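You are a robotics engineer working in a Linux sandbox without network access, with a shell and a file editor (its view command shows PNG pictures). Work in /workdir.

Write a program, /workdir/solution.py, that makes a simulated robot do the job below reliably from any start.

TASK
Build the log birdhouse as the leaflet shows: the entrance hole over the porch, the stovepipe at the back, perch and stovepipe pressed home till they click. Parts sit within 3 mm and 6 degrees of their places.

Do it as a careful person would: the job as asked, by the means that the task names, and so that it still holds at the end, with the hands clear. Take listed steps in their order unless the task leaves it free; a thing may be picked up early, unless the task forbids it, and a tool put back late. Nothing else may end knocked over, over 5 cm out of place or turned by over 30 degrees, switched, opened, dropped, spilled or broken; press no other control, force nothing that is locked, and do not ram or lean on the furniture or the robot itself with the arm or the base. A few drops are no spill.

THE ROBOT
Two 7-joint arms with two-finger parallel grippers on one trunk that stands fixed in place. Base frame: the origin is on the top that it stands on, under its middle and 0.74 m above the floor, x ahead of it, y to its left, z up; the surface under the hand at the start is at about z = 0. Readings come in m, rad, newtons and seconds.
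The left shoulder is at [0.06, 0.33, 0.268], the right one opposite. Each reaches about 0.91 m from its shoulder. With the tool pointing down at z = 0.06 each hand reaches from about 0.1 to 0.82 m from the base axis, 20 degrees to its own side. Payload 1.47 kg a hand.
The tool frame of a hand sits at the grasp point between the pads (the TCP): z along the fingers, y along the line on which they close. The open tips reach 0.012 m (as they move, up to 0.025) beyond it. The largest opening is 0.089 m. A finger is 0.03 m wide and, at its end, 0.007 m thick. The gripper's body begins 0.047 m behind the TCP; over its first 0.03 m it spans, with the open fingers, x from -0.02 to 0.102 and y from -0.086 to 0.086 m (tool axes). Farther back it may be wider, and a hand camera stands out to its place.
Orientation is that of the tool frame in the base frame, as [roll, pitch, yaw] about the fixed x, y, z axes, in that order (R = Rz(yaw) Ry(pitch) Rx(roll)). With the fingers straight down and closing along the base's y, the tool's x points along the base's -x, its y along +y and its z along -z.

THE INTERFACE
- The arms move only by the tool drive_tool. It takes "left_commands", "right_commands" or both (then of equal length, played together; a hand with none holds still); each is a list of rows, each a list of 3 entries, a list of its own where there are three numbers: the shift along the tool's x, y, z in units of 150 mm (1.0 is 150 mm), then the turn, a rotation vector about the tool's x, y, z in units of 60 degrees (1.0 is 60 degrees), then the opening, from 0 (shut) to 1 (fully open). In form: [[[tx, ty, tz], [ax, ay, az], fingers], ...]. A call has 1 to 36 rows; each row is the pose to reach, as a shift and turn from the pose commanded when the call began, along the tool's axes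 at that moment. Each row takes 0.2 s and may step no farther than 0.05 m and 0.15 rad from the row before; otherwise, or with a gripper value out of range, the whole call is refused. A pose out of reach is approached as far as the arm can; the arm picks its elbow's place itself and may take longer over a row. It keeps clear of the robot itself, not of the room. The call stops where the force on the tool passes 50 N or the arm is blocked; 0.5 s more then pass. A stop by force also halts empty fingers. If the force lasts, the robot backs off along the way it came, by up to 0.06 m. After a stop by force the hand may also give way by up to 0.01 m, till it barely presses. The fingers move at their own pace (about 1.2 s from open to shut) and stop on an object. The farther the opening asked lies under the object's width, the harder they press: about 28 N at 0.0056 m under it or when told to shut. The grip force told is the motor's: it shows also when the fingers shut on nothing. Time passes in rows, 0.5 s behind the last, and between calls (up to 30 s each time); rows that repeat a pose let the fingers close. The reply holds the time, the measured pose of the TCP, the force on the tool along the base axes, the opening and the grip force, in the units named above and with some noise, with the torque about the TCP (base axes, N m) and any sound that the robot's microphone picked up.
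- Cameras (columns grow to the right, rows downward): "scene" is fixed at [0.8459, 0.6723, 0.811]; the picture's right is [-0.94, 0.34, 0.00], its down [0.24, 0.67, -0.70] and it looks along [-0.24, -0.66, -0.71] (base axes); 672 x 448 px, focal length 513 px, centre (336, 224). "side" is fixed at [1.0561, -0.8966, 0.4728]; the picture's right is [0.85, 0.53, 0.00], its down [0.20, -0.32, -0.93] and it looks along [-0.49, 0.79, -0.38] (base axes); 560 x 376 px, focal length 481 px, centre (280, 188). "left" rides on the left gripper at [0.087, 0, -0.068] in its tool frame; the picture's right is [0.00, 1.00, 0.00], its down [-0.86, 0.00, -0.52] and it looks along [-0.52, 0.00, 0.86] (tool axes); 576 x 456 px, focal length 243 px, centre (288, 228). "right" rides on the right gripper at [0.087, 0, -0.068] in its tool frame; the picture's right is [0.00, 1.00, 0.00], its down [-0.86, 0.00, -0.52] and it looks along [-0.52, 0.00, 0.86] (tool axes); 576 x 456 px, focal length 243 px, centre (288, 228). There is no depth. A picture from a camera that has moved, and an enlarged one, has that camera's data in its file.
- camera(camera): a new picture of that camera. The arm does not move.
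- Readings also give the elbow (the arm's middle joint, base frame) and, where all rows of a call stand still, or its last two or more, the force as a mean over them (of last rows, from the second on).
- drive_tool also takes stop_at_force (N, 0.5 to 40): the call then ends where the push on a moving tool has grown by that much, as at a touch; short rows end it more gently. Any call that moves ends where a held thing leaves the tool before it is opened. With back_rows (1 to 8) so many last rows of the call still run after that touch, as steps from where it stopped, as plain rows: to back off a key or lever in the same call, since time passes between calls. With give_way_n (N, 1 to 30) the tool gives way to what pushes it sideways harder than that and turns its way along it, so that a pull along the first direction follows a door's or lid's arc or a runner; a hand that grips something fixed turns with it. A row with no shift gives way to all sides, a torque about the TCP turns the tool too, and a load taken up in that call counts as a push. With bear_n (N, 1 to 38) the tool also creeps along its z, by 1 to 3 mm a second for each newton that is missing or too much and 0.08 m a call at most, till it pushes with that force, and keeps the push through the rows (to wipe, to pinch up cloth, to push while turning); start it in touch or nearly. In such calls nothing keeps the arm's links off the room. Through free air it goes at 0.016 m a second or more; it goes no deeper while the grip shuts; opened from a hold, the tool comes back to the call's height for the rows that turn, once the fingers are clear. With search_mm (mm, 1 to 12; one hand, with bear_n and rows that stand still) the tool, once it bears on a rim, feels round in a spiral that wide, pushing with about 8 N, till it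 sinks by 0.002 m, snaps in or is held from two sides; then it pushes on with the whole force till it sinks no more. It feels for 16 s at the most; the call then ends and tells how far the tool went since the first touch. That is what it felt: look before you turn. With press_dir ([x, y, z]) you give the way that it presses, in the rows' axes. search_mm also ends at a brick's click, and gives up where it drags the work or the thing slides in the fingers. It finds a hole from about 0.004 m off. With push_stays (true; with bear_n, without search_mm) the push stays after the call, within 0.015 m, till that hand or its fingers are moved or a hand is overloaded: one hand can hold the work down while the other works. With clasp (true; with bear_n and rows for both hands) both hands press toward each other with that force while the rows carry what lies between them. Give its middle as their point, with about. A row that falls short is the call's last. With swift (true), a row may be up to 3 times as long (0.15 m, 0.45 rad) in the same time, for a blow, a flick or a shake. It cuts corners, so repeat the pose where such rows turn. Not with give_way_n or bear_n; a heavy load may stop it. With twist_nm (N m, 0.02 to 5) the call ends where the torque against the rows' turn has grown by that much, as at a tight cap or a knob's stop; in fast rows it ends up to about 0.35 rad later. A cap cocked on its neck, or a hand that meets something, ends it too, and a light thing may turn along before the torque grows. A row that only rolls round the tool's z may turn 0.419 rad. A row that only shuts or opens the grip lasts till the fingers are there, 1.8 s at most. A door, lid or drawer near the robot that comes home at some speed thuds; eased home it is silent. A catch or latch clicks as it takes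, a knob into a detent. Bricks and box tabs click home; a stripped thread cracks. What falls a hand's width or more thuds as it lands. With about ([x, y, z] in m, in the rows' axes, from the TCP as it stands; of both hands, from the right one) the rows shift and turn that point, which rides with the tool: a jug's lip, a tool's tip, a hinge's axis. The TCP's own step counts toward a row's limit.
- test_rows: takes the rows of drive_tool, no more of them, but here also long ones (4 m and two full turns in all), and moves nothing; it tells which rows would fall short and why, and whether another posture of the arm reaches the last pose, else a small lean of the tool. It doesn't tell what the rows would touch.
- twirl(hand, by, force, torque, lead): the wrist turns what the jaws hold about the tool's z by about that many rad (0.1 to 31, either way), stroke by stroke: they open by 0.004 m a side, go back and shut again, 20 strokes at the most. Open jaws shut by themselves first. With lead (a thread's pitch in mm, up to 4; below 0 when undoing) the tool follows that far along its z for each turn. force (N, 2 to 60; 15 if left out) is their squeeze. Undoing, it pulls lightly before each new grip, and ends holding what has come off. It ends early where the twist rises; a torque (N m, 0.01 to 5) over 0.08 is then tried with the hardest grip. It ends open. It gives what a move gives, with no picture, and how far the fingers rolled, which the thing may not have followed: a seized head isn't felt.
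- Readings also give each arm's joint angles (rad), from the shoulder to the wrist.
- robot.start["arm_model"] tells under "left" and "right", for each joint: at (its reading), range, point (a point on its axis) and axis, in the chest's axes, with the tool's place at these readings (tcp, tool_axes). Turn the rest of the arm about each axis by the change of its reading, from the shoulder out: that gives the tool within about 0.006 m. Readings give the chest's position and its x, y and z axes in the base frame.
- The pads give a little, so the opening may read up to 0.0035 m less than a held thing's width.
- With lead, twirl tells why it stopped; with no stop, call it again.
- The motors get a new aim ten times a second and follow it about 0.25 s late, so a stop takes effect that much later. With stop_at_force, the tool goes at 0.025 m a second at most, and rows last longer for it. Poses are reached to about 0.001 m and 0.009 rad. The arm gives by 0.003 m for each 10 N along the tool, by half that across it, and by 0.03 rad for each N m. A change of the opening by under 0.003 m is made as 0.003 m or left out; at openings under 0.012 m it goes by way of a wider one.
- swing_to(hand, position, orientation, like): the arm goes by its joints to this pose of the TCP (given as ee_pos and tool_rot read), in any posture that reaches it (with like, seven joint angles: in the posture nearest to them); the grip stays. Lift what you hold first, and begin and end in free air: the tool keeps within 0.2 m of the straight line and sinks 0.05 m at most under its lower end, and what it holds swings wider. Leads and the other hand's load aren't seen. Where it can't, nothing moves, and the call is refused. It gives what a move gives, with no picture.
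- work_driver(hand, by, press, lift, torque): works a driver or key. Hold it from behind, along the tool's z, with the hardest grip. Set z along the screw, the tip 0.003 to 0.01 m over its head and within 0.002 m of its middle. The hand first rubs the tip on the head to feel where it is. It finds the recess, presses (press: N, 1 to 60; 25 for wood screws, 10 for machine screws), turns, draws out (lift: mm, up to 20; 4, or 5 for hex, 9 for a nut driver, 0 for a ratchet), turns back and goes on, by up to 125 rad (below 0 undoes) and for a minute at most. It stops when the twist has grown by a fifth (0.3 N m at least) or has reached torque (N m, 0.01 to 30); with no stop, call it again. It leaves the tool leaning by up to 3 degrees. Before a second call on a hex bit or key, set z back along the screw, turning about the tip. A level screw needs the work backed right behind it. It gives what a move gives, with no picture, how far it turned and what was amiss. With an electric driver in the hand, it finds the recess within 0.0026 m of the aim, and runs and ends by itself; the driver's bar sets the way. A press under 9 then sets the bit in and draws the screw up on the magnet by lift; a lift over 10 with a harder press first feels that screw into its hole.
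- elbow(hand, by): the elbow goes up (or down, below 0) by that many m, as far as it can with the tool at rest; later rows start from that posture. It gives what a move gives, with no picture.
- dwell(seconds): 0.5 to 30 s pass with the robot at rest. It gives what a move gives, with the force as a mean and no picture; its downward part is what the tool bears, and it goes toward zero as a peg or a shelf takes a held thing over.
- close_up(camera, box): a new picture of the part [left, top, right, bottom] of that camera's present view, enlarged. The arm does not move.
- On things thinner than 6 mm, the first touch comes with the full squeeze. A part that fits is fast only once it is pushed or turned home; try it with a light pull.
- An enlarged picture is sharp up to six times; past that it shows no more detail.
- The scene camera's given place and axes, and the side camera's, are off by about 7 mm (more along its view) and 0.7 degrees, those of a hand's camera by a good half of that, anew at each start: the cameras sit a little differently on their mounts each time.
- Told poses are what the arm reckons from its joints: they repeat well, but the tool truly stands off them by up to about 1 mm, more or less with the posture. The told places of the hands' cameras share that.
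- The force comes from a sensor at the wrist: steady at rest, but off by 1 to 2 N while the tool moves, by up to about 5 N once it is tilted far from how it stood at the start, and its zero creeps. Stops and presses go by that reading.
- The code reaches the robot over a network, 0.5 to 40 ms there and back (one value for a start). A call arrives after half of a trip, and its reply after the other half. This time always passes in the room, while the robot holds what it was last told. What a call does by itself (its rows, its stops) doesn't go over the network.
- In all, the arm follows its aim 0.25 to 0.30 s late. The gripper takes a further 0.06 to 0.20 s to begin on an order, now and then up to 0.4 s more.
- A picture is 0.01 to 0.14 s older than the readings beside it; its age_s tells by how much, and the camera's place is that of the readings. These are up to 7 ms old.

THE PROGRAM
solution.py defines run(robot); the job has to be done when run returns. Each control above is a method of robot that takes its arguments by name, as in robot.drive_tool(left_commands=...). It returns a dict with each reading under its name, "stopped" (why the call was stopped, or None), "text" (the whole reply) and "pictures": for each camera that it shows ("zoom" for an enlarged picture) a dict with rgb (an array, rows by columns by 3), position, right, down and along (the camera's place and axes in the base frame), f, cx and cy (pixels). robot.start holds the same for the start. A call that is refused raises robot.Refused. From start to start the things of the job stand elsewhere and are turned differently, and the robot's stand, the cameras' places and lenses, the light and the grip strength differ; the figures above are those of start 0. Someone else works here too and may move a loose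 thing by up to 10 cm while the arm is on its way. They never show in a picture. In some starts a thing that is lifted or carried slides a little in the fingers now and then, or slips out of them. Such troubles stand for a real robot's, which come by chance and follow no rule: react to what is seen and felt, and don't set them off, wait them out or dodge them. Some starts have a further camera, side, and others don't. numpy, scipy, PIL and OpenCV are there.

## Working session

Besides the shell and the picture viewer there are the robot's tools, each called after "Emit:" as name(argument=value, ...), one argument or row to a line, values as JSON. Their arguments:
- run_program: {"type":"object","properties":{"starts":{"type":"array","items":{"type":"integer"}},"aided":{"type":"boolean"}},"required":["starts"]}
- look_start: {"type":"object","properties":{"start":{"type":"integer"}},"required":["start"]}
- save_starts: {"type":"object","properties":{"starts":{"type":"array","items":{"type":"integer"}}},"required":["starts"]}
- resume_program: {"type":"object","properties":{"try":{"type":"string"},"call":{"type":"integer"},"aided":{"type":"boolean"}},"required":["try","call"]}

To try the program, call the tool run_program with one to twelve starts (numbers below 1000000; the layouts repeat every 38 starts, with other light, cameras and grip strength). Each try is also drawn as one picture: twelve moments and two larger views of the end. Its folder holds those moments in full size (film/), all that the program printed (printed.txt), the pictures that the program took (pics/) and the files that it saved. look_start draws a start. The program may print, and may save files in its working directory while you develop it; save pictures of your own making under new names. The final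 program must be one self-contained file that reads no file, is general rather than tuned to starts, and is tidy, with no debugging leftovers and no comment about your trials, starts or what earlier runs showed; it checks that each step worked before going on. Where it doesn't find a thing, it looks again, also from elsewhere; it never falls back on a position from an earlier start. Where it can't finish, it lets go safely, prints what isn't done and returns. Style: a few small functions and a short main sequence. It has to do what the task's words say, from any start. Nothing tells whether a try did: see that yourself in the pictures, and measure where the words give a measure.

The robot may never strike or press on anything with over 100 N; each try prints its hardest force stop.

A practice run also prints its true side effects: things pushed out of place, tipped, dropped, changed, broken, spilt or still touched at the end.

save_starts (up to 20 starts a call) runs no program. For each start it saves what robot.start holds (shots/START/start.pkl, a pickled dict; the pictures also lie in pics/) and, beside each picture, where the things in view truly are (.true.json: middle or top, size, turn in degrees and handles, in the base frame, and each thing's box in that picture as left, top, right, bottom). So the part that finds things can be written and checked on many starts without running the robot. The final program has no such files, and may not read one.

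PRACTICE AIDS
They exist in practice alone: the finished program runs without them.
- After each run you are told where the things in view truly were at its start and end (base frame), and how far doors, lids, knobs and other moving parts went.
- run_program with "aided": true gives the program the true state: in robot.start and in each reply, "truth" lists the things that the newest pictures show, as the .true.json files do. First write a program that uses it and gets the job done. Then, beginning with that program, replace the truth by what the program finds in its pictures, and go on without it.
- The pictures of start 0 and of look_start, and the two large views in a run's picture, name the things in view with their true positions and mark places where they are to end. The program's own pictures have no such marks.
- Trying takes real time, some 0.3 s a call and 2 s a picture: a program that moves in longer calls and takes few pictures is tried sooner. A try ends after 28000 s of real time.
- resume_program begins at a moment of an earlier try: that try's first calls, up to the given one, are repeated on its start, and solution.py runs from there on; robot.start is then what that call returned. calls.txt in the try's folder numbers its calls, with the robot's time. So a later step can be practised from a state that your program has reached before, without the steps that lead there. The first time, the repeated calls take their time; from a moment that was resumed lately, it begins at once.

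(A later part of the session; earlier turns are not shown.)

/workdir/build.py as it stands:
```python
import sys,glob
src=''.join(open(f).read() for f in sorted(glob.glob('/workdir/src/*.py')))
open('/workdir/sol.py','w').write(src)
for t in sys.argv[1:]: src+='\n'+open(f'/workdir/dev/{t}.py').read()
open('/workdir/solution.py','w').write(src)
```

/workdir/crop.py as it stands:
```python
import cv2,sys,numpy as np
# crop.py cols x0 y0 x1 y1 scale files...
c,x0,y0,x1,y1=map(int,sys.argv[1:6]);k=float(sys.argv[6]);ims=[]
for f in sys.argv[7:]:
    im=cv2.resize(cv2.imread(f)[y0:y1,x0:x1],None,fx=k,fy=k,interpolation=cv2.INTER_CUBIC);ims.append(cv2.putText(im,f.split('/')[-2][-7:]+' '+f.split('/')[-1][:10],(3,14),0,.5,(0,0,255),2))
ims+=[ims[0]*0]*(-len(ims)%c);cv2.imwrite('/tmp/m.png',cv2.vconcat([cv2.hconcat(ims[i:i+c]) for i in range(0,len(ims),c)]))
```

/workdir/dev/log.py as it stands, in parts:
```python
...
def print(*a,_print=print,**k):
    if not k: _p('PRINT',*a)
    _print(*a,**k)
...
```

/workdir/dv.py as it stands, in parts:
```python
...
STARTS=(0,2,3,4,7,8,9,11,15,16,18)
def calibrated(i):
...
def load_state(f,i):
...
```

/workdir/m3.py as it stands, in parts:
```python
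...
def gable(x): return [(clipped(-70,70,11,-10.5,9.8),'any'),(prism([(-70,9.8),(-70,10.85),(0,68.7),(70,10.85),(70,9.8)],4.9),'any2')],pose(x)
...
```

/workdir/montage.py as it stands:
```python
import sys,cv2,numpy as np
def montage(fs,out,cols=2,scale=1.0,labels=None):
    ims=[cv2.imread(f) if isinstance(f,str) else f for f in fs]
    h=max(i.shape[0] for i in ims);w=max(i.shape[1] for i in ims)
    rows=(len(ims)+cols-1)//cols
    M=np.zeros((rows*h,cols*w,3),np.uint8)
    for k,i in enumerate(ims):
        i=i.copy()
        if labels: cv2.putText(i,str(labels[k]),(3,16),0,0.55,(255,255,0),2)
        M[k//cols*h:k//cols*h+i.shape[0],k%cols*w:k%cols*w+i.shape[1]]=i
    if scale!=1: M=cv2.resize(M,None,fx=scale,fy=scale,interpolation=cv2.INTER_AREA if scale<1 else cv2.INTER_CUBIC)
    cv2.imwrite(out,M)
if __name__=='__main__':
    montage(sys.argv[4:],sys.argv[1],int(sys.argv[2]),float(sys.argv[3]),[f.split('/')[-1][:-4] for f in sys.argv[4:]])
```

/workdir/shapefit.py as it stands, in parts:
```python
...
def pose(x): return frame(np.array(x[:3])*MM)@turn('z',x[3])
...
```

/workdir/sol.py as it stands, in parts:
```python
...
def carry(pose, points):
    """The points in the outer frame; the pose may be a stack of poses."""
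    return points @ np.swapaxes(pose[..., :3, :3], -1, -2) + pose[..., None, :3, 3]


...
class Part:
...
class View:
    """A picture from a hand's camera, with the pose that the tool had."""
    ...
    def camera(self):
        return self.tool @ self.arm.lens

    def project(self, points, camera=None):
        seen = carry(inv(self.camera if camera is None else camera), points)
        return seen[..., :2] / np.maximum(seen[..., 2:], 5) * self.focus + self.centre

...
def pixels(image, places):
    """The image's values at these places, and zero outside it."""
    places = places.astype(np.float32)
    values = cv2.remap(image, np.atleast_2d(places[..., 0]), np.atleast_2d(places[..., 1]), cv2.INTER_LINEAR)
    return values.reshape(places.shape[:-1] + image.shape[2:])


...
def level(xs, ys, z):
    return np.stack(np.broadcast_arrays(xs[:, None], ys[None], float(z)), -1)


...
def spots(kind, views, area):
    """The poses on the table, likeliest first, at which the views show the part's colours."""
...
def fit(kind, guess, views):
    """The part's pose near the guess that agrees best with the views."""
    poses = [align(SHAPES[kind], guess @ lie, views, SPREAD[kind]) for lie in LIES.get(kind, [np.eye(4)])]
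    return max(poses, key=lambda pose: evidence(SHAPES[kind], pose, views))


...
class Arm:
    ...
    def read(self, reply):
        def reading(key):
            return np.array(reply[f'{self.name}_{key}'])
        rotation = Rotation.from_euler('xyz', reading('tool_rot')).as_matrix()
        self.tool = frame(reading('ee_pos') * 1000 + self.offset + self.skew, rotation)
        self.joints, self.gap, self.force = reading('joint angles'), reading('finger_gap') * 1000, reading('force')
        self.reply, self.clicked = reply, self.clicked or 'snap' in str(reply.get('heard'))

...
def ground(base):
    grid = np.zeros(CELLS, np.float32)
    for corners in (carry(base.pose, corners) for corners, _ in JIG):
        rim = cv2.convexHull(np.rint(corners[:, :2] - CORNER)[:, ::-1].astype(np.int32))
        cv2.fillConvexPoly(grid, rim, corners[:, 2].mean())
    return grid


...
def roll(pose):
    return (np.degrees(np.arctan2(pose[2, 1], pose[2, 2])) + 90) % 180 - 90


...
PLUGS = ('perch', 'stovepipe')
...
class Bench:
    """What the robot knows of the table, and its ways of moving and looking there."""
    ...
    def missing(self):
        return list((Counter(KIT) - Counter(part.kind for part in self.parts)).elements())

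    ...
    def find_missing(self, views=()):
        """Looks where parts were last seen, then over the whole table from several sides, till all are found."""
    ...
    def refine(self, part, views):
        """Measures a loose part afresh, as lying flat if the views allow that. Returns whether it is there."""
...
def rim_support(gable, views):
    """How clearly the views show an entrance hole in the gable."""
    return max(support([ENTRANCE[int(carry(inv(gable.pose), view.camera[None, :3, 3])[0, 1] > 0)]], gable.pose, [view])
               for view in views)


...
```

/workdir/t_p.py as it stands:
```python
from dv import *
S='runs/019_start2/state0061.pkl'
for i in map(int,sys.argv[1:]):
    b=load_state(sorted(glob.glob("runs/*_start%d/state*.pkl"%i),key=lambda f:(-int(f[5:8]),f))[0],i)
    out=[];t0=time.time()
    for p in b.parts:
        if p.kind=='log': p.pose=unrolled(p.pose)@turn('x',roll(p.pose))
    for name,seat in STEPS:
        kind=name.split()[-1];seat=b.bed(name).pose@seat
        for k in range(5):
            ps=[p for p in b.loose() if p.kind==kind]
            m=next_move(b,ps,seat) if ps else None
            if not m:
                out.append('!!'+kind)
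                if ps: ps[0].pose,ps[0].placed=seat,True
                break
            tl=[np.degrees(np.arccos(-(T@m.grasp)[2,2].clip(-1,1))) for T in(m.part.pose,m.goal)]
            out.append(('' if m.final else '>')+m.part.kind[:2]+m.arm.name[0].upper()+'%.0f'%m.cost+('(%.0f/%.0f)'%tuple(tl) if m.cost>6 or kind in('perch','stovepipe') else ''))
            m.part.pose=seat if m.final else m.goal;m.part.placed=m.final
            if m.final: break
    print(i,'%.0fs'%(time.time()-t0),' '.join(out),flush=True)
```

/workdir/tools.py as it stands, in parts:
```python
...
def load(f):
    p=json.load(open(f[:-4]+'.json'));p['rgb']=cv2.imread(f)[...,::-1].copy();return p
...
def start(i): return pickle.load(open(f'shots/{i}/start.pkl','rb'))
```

```bash
cd /workdir && cat > t_f.py <<'E'
from dv import *
def offline(i):
    base,arms,V=calibrated(i)
    views=[v for k,vs in V.items() if k[1]!='calibz' for v in vs]
    class Rb: start=pickle.load(open(f'/workdir/shots/{i}/start.pkl','rb'));Refused=KeyError
    b=Bench(Rb);b.arms=list(arms.values());b.base=Part('base',base)
    leaflet=Part('leaflet',fit('leaflet',spots('leaflet',views,((220,380),(-150,150)))[0][1],views))
    b.floor,b.fixed=ground(b.base),[b.base,leaflet];b.scan=lambda *a:[]
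    return b,views
if __name__=='__main__':
  for i in [int(a) for a in sys.argv[1:]] or STARTS:
    t=time.time();b,views=offline(i);b.find_missing(views)
    pickle.dump(dict(base=b.base.pose,fixed=[(p.kind,p.pose) for p in b.fixed],parts=[(p.kind,p.pose,p.placed) for p in b.parts],working=None,
            arms={x.name:(x.lens,x.offset,x.board_colour,x.aim,x.opening,x.gap) for x in b.arms},views=[]),open(f'v/state{i}.pkl','wb'))
    print(i,'%.0fs'%(time.time()-t),b.missing(),[(p.kind[:2],*(p.pose[:3,3]-b.base.pose[:3,3]*(1,1,0)).round().astype(int).tolist(),round(np.degrees(np.arctan2(p.pose[1,0],p.pose[0,0])))) for p in b.parts if p.kind in PLUGS],[round(roll(p.pose)) for p in b.parts if p.kind in('log','sill')],flush=True)
E
python3 build.py; (python3 t_f.py 0 2 3 4 7 8 > /tmp/o1 2>&1 & python3 t_f.py 9 11 15 16 18 > /tmp/o2 2>&1; wait); cat /tmp/o1 /tmp/o2
sed -i 's#b=load_state(sorted.*#b=load_state(f"v/state{i}.pkl",i)#' t_p.py; (python3 t_p.py 0 2 3 4 7 8 > /tmp/o1 2>&1 & python3 t_p.py 9 11 15 16 18 > /tmp/o2 2>&1; wait); cat /tmp/o1 /tmp/o2
```

```text
0 37s [] [('pe', 28, 246, 17, -107), ('st', 196, 180, 17, 102)] [0, 0, 0, 0, 0, 0, 0, 0, 0, 0, 0, -3, 12, 0]
2 37s [] [('pe', 135, 125, 17, 8), ('st', 130, 188, 17, -130)] [0, 0, 0, 0, 0, 0, 0, 0, 0, 0, 0, 12, 0, 0]
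3 32s [] [('pe', 108, 174, 17, 42), ('st', 193, 353, 17, 167)] [0, 0, 0, 0, 0, 0, 0, 0, 0, -2, 0, 36, -24, 0]
4 33s [] [('pe', 143, 191, 17, 118), ('st', 116, 394, 13, -15)] [0, 0, 0, 0, 0, 0, 0, 0, 0, 0, 0, 0, 0, 9]
7 34s [] [('pe', 169, 144, 17, 118), ('st', 157, 127, 17, 168)] [2, 0, 0, 0, 0, 0, 0, 0, 0, 0, 0, 0, 0, 0]
8 33s [] [('pe', 148, 128, 17, -48), ('st', 120, 127, 17, -66)] [0, 0, -2, 0, 0, 0, 0, 0, 0, 0, 0, 0, 0, 0]
9 38s [] [('pe', 83, 341, 17, -15), ('st', 159, 404, 17, -61)] [0, 0, 0, 0, 0, 0, 0, 0, 0, 0, 0, 0, 8, 0]
11 36s [] [('pe', 151, 168, 17, -151), ('st', 165, 151, 17, 37)] [0, 0, 0, 0, 0, 0, 0, 4, 0, 0, 0, 0, 0, 0]
15 35s [] [('pe', 150, 177, 17, -171), ('st', 197, 250, 17, -138)] [0, 0, 0, 0, 0, 0, 0, 0, 0, 0, 0, 0, 0, 0]
16 34s [] [('pe', 133, 302, 17, 109), ('st', 168, 112, 17, 50)] [0, 0, 0, 0, 0, 0, -3, 0, 0, 4, 0, -3, 0, 0]
18 33s [] [('pe', 176, 94, 17, 112), ('st', 107, 195, 17, 45)] [0, 0, 0, 0, 0, 0, 0, 0, 0, 0, 1, 90, 0, 0]
Still running in the background as job /tmp/bash_jobs.1000/dad836cdda0d (pid 6793).
```

```bash
cd /workdir; cat /tmp/o1 /tmp/o2
```

```text
0 216s peR3(22/65) siR5 >siL34(23/27) siL1 loR3 loR1 loR1 loR1 loR2 loR1 loR2 loR1 loR1 loR1 loR1 loR1 gaL0 gaL0 roL0 !!stovepipe
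2 31s peL4(12/75) siR5 >siL7(0/0) siL1 loR3 loR1 loR1 loR1 loR2 loR1 loR1 loR1 loR1 loR2 loR1 loR5 gaL0 gaL0 roL0 stL8(29/55)
3 31s peL3(22/65) siR6 !!sill loR3 loL1 loL1 loR1 loR2 loR1 loR1 loR1 loR1 loR2 loR2 loR5 gaL0 gaL0 roL0 stL7(29/55)
4 235s peL1(32/55) siR5 >siL9(13/12) siL1 loR3 loR1 loR1 loR1 loR2 loR2 loR1 loR1 loR1 loR1 loR1 >loR23(26/26) loR1 gaL0 gaL0 roL0 >stL9(17/18) stL7(29/55)
7 21s peL6(34/55) siL1 siR6 loR3 loL1 loR1 loR1 loR2 loR1 loR1 loR1 loR1 loR2 loR1 loR1 gaL0 gaL0 roL0 stR9(39/45)
8 148s peL7(16/75) siR5 siR6(12/12) loR3 loL1 loL1 loR1 loR3 loR1 loR1 loR1 loR1 loR2 loR1 loR1 gaL0 gaL0 roL0 >stL10(12/12) stL7(29/55)
9 34s peL6(24/65) siR5 >siR11(38/40) siL1 loR3 loR1 loR1 loR1 loR2 loR1 loR1 loR1 loR1 loR1 loR1 loR1 gaL0 gaL0 roL0 stL7(29/55)
11 236s peL2(32/55) siR2 siR5 loL3 loR1 loR1 loR1 loR3 loR1 loR1 loR1 loR1 loR1 loR1 loR1 gaL0 gaL0 roL1 >stL10(8/8) stL7(29/55)
15 30s peL6(34/55) siR3 siR6 loR3 loL3 loR1 loR1 loR2 loR1 loR1 loR1 loR1 loR2 loR1 loR1 gaL0 gaL0 roL0 stL7(29/55)
16 35s peL1(32/55) siL3 siL5 loR3 loL1 loR1 loR1 loR3 loR1 loR3 loR1 loR1 loR1 loR2 loR5 gaL0 gaL0 roL0 stL7(29/55)
18 63s peL1(32/55) siR1 siR5 loR3 loR1 loR1 loR1 loR2 loR1 loR1 loR3 loR1 loR1 loR2 >loR16(16/30) loR4 gaL0 gaL0 roL0 stL7(29/55)
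```

```bash
cd /workdir && awk '/STEP entrance/{f=1} /STEP roof/{f=0} f' runs/022_start2/log.txt | grep -v "refine\|room" | cut -c1-150 | head -90
```

```text
 546  763s STEP entrance gable
 554  775s  rim 0.24 [438.   70.6]
 560  782s  rim 0.17 [385.6 167.9]
 560  782s FETCH gable left cost 0.3 at [438.   70.6  19.3] to [512.9 -50.1  96.8] tilt 0/0 G [ 0.   0.  60.8] open 20 real 1231
 566  788s  feel (6,) short 0.0 [ 0.2  0.2 -0.2] F [ 0.  -0.1  0. ]
 567  789s  feel (4, 1) short 0.0 [ 0.3  0.6 -0. ] F [-0.4 -0.2  0.1]
 570  792s  inhand None gap 10.0 sup 0.97 slip [-0.7  0.1 -0.1 -0.1  0.3  0. ] vs goal [-121.4  -74.3  -65.2    0.    -0.2  103.7]
 570  792s  fetched None gap 10.0 q3 0.01
 574  797s   bed [-0.1  0.2] 11 0.25
 574  797s  inhand None gap 10.0 sup 0.91 slip [ 0.1  0.  -0.3 -0.   0.1  0. ] vs goal [-0.1  0.4 24.2  0.1  0.3  0.3]
 576  798s   bed [-0.2  0.2] 11 0.24
 576  798s  inhand None gap 10.0 sup 0.93 slip [-0.  -0.  -0.3 -0.   0.2  0. ] vs goal [-0.1 -0.7 20.8 -0.2 -0.  -0.2]
 579  803s  feel (3.5, 1.5) short 5.1 [ 0.7 -1.   5. ] F [-0.5 -0.1  0.4]
 581  804s   bed [-0.1  0.2] 11 0.28
 581  804s  inhand None gap 10.0 sup 0.92 slip [-0.  -0.  -0.2 -0.   0.1  0. ] vs goal [-0.9 -0.1 19.8  0.4  0.4  0.3]
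 584  809s  feel (3.5, 1.5) short 4.5 [-0.1  0.8  4.4] F [-0.7  0.9  0.7]
 586  810s   bed [-0.1  0.3] 11 0.23
 586  810s  inhand None gap 10.0 sup 0.91 slip [-0.  -0.  -0.2 -0.   0.1  0. ] vs goal [ 1.  -0.  20.2 -0.  -0.4 -0.2]
 589  815s  feel (3.5, 1.5) short 2.0 [-0.  -1.   1.8] F [-0.7 -1.4 -0.5]
 591  816s   bed [-0.1  0.2] 11 0.25
 591  816s  inhand None gap 10.0 sup 0.92 slip [-0.  -0.  -0.2  0.   0.1  0. ] vs goal [-0.6  0.  20.8 -0.1  0.3 -0.1]
 594  821s  feel (3.5, 1.5) short 4.3 [-0.1  0.6  4.2] F [-0.5 -0.4  0.7]
 596  822s   bed [0.2 0.2] 11 0.25
 596  822s  inhand None gap 10.0 sup 0.94 slip [-0.   0.  -0.1 -0.   0.  -0. ] vs goal [ 0.2  0.4 20.   0.   0.2  0.1]
 599  826s  feel (3.5, 1.5) short 10.2 [-0.3 -0.4 10.1] F [-0.7  0.3  1.2]
 601  828s   bed [0.2 0.1] 11 0.25
 601  828s  inhand None gap 10.0 sup 0.94 slip [-0.  -0.  -0.1 -0.   0.   0. ] vs goal [ 0.3  0.2 20.4  0.2 -0.3  0.1]
 604  832s  feel (3.5, 1.5) short 9.9 [0.3 0.2 9.9] F [-0.4  0.   0.6]
 606  833s   bed [0.4 0.2] 11 0.23
 606  833s  inhand None gap 10.0 sup 0.94 slip [-0.  -0.  -0.1 -0.   0.   0. ] vs goal [-0.1  0.1 19.6  0.3  0.1 -0. ]
 609  837s  feel (3.5, 1.5) short 9.7 [0.2 0.1 9.7] F [-0.3  0.2  0.9]
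 609  837s PRINT entrance gable: the gable did not go over the pins
 613  847s  feel (8,) short 0.0 [-0.1  0.1 -0.4] F [-0.6  0.3 -0.2]
 614  849s  feel (4, 1) short 7.6 [ 0.4 -0.3  7.6] F [-0.7 -1.   0.5]
 614  849s LOSE gable [520.3 149.5  24.9]
 650  894s FOUND; missing [] [('ga', 521, 150, 19, 0)]
 658  912s  rim 0.12 [385.5 167.9]
 664  920s  rim 0.23 [520.4 150.1]
 664  920s FETCH gable left cost 0.3 at [520.4 150.1  19.3] to [512.9 -50.1  96.8] tilt 0/0 G [ 0.   0.  60.8] open 20 real 1470
 670  927s  feel (6,) short 0.0 [ 0.6  0.2 -0.3] F [-0.7  0.   0.4]
 671  929s  feel (4, 1) short 0.0 [ 0.4 -0.1  0.1] F [-0.3  0.3  0. ]
 674  932s  inhand None gap 10.0 sup 0.97 slip [-0.3  0.4 -2.7  0.2 -0.2  0.1] vs goal [-200.2    8.   -68.2    0.4   -0.3  150.2]
 674  932s  fetched None gap 10.0 q3 -0.15
 678  937s   bed [0.2 0.3] 11 0.25
 678  937s  inhand None gap 10.0 sup 0.95 slip [ 0.1 -0.1  0.1 -0.   0.  -0. ] vs goal [ 0.4 -0.1 26.4  0.1 -0.1  0. ]
 680  939s   bed [0.1 0.3] 11 0.24
 680  939s  inhand None gap 10.0 sup 0.96 slip [ 0.   0.   0.1  0.   0.1 -0. ] vs goal [ 0.4 -0.1 20.7  0.1 -0.   0. ]
 683  944s  feel (3.5, 1.5) short 0.0 [ 0.2  0.6 -0.6] F [-0.7  0.2 -0.7]
 684  944s  feel (8,) short 0.0 [ 0.2  0.8 -0.6] F [-0.3  0.  -1. ]
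 685  947s  feel (4, 1) short 1.9 [ 0.3 -0.   1.9] F [-0.6  0.3  0.3]
 688  950s  seat [-0.5  0.2  0.1  0.2  0.1  0.1] sup 0.91
 688  950s STEP plain gable
 688  950s FETCH gable left cost 0.4 at [385.5 167.9  18.7] to [416.9 -50.3  96.8] tilt 0/0 G [-0.  -0.  60.8] open 20 real 1530
 694  956s  feel (6,) short 0.0 [ 0.3 -0.  -0.4] F [ 0.  -0.2 -0.1]
 695  958s  feel (4, 1) short 0.0 [ 0.1 -0.2  0.2] F [-0.6 -0.3 -0.1]
 698  961s  inhand None gap 10.0 sup 0.95 slip [ 0.2 -0.  -0.1  0.1 -0.1 -0. ] vs goal [218.5  30.4 -65.9  -0.4  -0.1  72.9]
 698  961s  fetched None gap 10.0 q3 -0.03
 702  965s   bed [ 0.1 -0.2] 5 0.03
 702  965s  inhand None gap 10.0 sup 0.92 slip [-0.2  0.1 -0.   0.1  0.   0.1] vs goal [-0.6  0.  24.5 -0.1  0.2  0.3]
 704  966s   bed [-0.1  0.1] 5 0.03
 704  966s  inhand None gap 10.0 sup 0.95 slip [-2.1  0.  -1.1  0.   1.1  0. ] vs goal [-1.8  0.2 19.3  0.5  1.  -0.1]
 707  971s  feel (3.5, 1.5) short 0.0 [-0.2 -0.8  0.4] F [-0.6 -1.8 -0.1]
 708  972s  feel (8,) short 0.0 [-0.1 -0.9  0.2] F [ 0.1 -1.6 -1.5]
 709  974s  feel (4, 1) short 6.4 [-0.  -1.   6.3] F [-0.8 -0.2  0.4]
 710  977s  press (np.float64(5.4), 1.2) None [417.  -50.6 162.4] [-1.1 -0.2  5.1]
 711  980s  press (np.float64(8.0), 1.8) None [417.  -51.2 161.5] [-1.3 -0.2  7.2]
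 712  982s  press (np.float64(8.0), 2.4) None [417.1 -50.8 159.9] [-0.1 -0.6  3.7]
 715  985s  seat [ 0.1 -0.6  0.4  0.2  0.5  0. ] sup 0.89
```

```bash
cd /workdir && awk '$1>=455 && $1<=530' runs/022_start2/log.txt | grep -v "room" | cut -c1-150 | head -50; python3 crop.py 4 100 60 476 330 0.95 $(grep -h -B1 " rim " runs/022_start2/log.txt | grep refine | head -2 | awk '{printf "runs/022_start2/d%04d_refine.jpg ",$1}') $(for s in 3 4 15; do grep -h -B1 " rim " runs/022_start$s/log.txt | grep refine | head -2 | awk -v s=$s '{printf "runs/022_start%d/d%04d_refine.jpg ",s,$1}'; done) runs/022_start2/d046[0-9]_*.jpg runs/022_start2/d047[0-5]_hand.jpg; grep -h " rim " runs/022_start{2,3,4,15}/log.txt | awk '{printf "%s ",$4}'
```

```text
 455  652s  feel (8,) short 0.0 [ 0.3 -0.1 -0.5] F [-0.3  1.2 -0.2]
 456  655s  feel (4, 1) short 2.3 [-0.1  0.2  2.3] F [-0.3  0.7  0.6]
 459  657s  seat [-0.2 -0.1  0.4  0.  -0.  -0.1] sup 0.86
 459  657s STEP log
 459  657s FETCH log right cost 5.3 at [ 708.2 -418.7   17.6] to [465.  -98.2  85.9] tilt 17/27 G [ 5.2  9.3 22.1] open 32 real 1009
 463  663s  refine log True sup 0.90 [ 0.1 -0.2  0.8  1.1  0.   0.9] z 18.3 roll 9
 464  665s  feel (6,) short 0.0 [-0.2  0.1  0.2] F [-0.2  1.3  0.1]
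 465  666s  feel (4, 1) short 0.0 [0.3 0.5 0.5] F [-0.2  1.3  0. ]
 468  669s  inhand None gap 22.8 sup 0.77 slip [-0.4  1.5  1.8  8.2 -3.8  1.3] vs goal [-242.2  320.6  -53.8   13.6  -15.4 -111.5]
 468  669s  fetched None gap 22.8 q3 -0.58
 473  675s   bed [ 0.2 -0.6] 33 0.32
 473  675s  inhand None gap 22.8 sup 0.66 slip [-0.1  0.   0.   0.4 -0.1  0. ] vs goal [-0.2  1.  39.7  0.2 -0.   0. ]
 475  676s   bed [ 0.1 -0.1] 37 0.29
 475  676s  inhand None gap 22.8 sup 0.69 slip [ 0.   0.   0.  -0.  -0.1  0. ] vs goal [-0.1  0.  30.6  0.2 -0.1  0.1]
 478  681s  feel (3.5, 1.5) short 10.7 [ 0.4  0.3 10.7] F [-0.3  1.4 -0.3]
 480  682s   bed [ 0.3 -0.2] 38 0.40
 480  682s  inhand None gap 22.4 sup 0.61 slip [-0.2 -0.  -0.3  1.6 -0.7  0.2] vs goal [-0.3 -0.4 32.2  1.3 -0.6  0.3]
 483  686s  feel (3.5, 1.5) short 11.3 [-0.2 -0.  11.3] F [-0.4  1.2  0.7]
 485  687s   bed [ 0.4 -0.3] 37 0.40
 485  687s  inhand None gap 22.4 sup 0.64 slip [-0.   0.   0.1  0.2 -0.2 -0. ] vs goal [-0.8  0.3 31.3 -0.  -0.   0.3]
 488  691s  feel (3.5, 1.5) short 11.1 [-0.9 -0.4 11.1] F [-0.6  1.3  0.1]
 490  692s   bed [ 0.3 -0.4] 37 0.35
 490  692s  inhand None gap 22.4 sup 0.64 slip [-0.1  0.   0.1  0.5 -0.1 -0.1] vs goal [-0.3 -0.3 31.6  0.5 -0.1  0.2]
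 493  696s  feel (3.5, 1.5) short 11.9 [ 0.6 -0.1 11.9] F [-0.3  1.1  0.5]
 495  697s   bed [ 0.3 -0.4] 38 0.44
 495  697s  inhand None gap 22.4 sup 0.69 slip [-0.1  0.2  0.4 -0.   0.  -0. ] vs goal [ 0.3  0.  31.5  0.   0.1  0.2]
 498  701s  feel (3.5, 1.5) short 11.7 [-0.6  0.6 11.7] F [-0.4  1.3 -0.2]
 500  702s   bed [ 0.4 -0.2] 38 0.39
 500  702s  inhand None gap 22.4 sup 0.74 slip [ 0.1 -0.1  0.   0.9 -0.9  0.6] vs goal [-0.6  0.6 31.7  0.9 -0.8  0.3]
 503  706s  feel (3.5, 1.5) short 11.9 [ 0.6  0.2 11.9] F [-0.3  1.3  0.5]
 505  707s   bed [ 0.4 -0.3] 36 0.33
 505  707s  inhand None gap 22.4 sup 0.65 slip [-0.1  0.1  0.2  0.2 -0.1  0.1] vs goal [ 0.8  0.3 31.5  0.   0.1  0. ]
 508  711s  feel (3.5, 1.5) short 12.6 [ 0.1 -0.1 12.6] F [-0.1  1.2  0.7]
 508  711s PRINT log: the log did not go over the pins
 512  719s  feel (8,) short 0.0 [ 0.  -0.1  0.6] F [0.  1.4 0.6]
 513  721s  feel (4, 1) short 8.4 [0.4 0.5 8.4] F [-0.3  1.8  0.7]
 513  721s LOSE log [ 480.4 -199.6   25.7]
 522  730s FOUND; missing [] [('lo', 480, -197, 20, -36)]
 522  730s FETCH log right cost 2.6 at [ 479.5 -196.6   19.8] to [465.  -98.2  85.9] tilt 8/28 G [  0.  -10.4  19.2] open 32 real 1144
 525  738s  refine log True sup 0.89 [-0.   0.4  0.1 -4.4 -0.  -0. ] z 19.7 roll -41
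 527  740s  refine log True sup 0.89 [-0.1 -0.2 -0.1  0.5  0.1 -0. ] z 19.7 roll -40
 528  742s  feel (6,) short 0.0 [-0.2 -0.1 -1. ] F [-0.1  1.4  0.2]
 529  744s  feel (4, 1) short 0.0 [ 0.4  0.5 -0.4] F [-0.1  1.2  0.4]
0.24 0.17 0.12 0.23 0.15 0.25 0.14 0.14 0.30 0.16 0.27 0.28 0.12 
```

View /tmp/m.png

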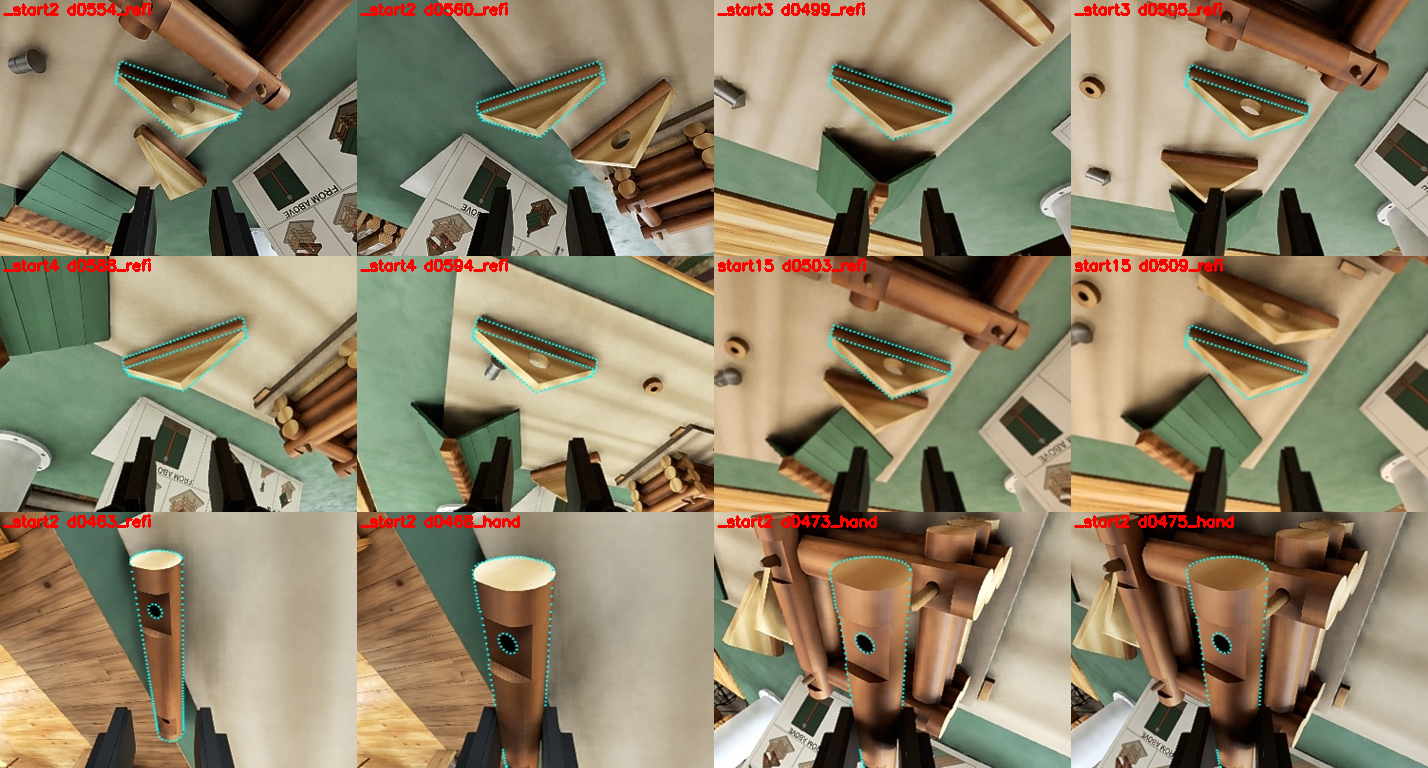

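```bash
cd /workdir && cat > t_g.py <<'E'
from dv import *
import re
def cases():
    out=[]
    for run in sorted(glob.glob('runs/022_start*')+glob.glob('runs/018_start15')+glob.glob('runs/02[4-9]_start*')+glob.glob('runs/03[0-9]_start*')):
        if not glob.glob(run+'/state*.pkl'): continue
        i=int(run.split('start')[1]);L=open(run+'/log.txt').read().split('\n')
        st=[int(l.split()[0]) for l in L if 'STEP entrance' in l]
        if not st: continue
        b=load_state(f'{run}/state{st[0]:04d}.pkl',i)
        s=pickle.load(open(sorted(glob.glob(run+'/state*.pkl'))[-1],'rb'));allv=[]
        for f in sorted(glob.glob(run+'/state*.pkl')): allv+=pickle.load(open(f,'rb'))['views']
        calls=[int(l.split()[0]) for l in L if ' rim ' in l][:2];A={a.name:a for a in b.arms};V={}
        want={c:(nm,told,gap) for c,nm,told,gap in allv if st[0]<c<=calls[-1]}
        for f in glob.glob(run+'/pics/*_left.json')+glob.glob(run+'/pics/*_right.json'):
            d=json.load(open(f));n=f.split('_')[-1][:-5];d['rgb']=np.zeros((456,576,3),np.uint8);t=View(d,A[n]).told
            for c,(nm,told,gap) in want.items():
                if nm==n and c not in V and np.abs(told-t).max()<1e-3:
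                    d['rgb']=cv2.imread(f[:-5]+'.png')[...,::-1];A[n].gap=gap;V[c]=View(d,A[n])
        lo=st[0]
        for g,c in zip([p for p in b.parts if p.kind=='gable'],calls):
            vs=[V[k] for k in sorted(V) if lo<k<=c];lo=c
            b.refine(g,vs);out.append((run,g,vs))
    return out
if __name__=='__main__':
    ims=[]
    for run,g,vs in cases():
        print(run,len(vs),rim_support(g,vs))
        for v in vs:
            s=np.sign(carry(inv(g.pose),v.camera[None,:3,3])[0,1])
            P=level(np.arange(70,-5,-.5),np.arange(-40,40,.5),0)[...,[1,2,0]]+(0,4.9*s,0)
            im=np.ascontiguousarray(pixels(v.rgb,v.project(carry(g.pose,P)))[...,::-1].astype(np.uint8))
            cv2.circle(im,(80,int((70-26.3)*2)),28,(255,255,0),1);ims.append(cv2.resize(im,None,fx=1.5,fy=1.5))
    montage(ims,'/tmp/m.png',6)
E
python3 t_g.py
```

```text
runs/018_start15 2 0.3
runs/018_start15 2 0.12682116087526082
runs/022_start15 2 0.2791823916137218
runs/022_start15 2 0.11978829689323903
runs/022_start2 2 0.24096691757440566
runs/022_start2 2 0.17152084410190582
runs/022_start3 2 0.1518191784620285
runs/022_start3 2 0.25
runs/022_start4 2 0.16179750561714173
runs/022_start4 2 0.2745952159166336
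```

View /tmp/m.png

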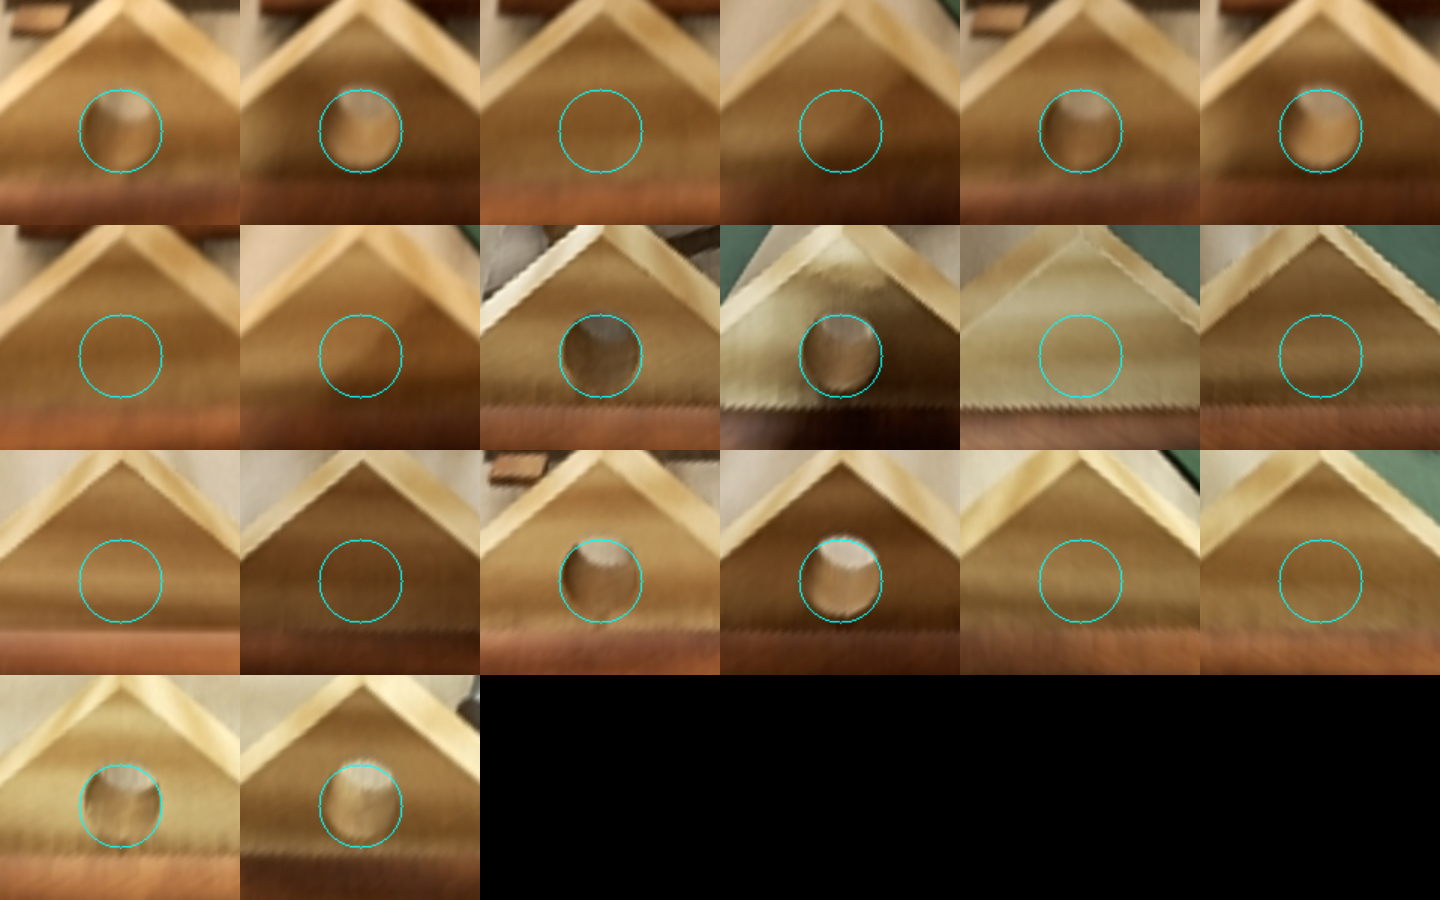

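```bash
cd /workdir && cat > t_h.py <<'E'
from t_g import *
def holed(gable,view,step,blur):
    side=np.sign(carry(inv(gable.pose), view.camera[None, :3, 3])[0, 1])
    face=level(np.arange(-18,18.1,step),np.arange(18,42),4.9*side)[...,[0,2,1]]
    shades=np.log(pixels(view.rgb,view.project(carry(gable.pose,face)))+20)
    if blur: shades=cv2.blur(shades,(blur,1))
    return norm(np.diff(shades,2,axis=0),axis=2).mean()
C=cases()
for step,blur in ((3,0),(4.5,0),(3,5),(4.5,5),(6,5)):
    print(step,blur,[[round(1000*float(holed(g,v,step,blur))) for v in vs] for _,g,vs in C])
E
python3 t_h.py
```

```text
3 0 [[212, 285], [49, 70], [218, 259], [38, 65], [306, 414], [34, 54], [34, 53], [352, 391], [48, 51], [270, 229]]
4.5 0 [[319, 473], [56, 96], [333, 476], [37, 95], [472, 691], [33, 55], [42, 67], [535, 634], [60, 59], [423, 327]]
3 5 [[204, 274], [40, 58], [203, 247], [31, 53], [264, 373], [26, 37], [26, 41], [316, 354], [35, 39], [249, 210]]
4.5 5 [[310, 465], [48, 81], [321, 465], [30, 82], [440, 663], [24, 38], [33, 56], [529, 606], [48, 44], [398, 304]]
6 5 [[399, 598], [39, 101], [385, 608], [47, 112], [463, 651], [34, 39], [31, 51], [396, 759], [41, 37], [417, 535]]
```

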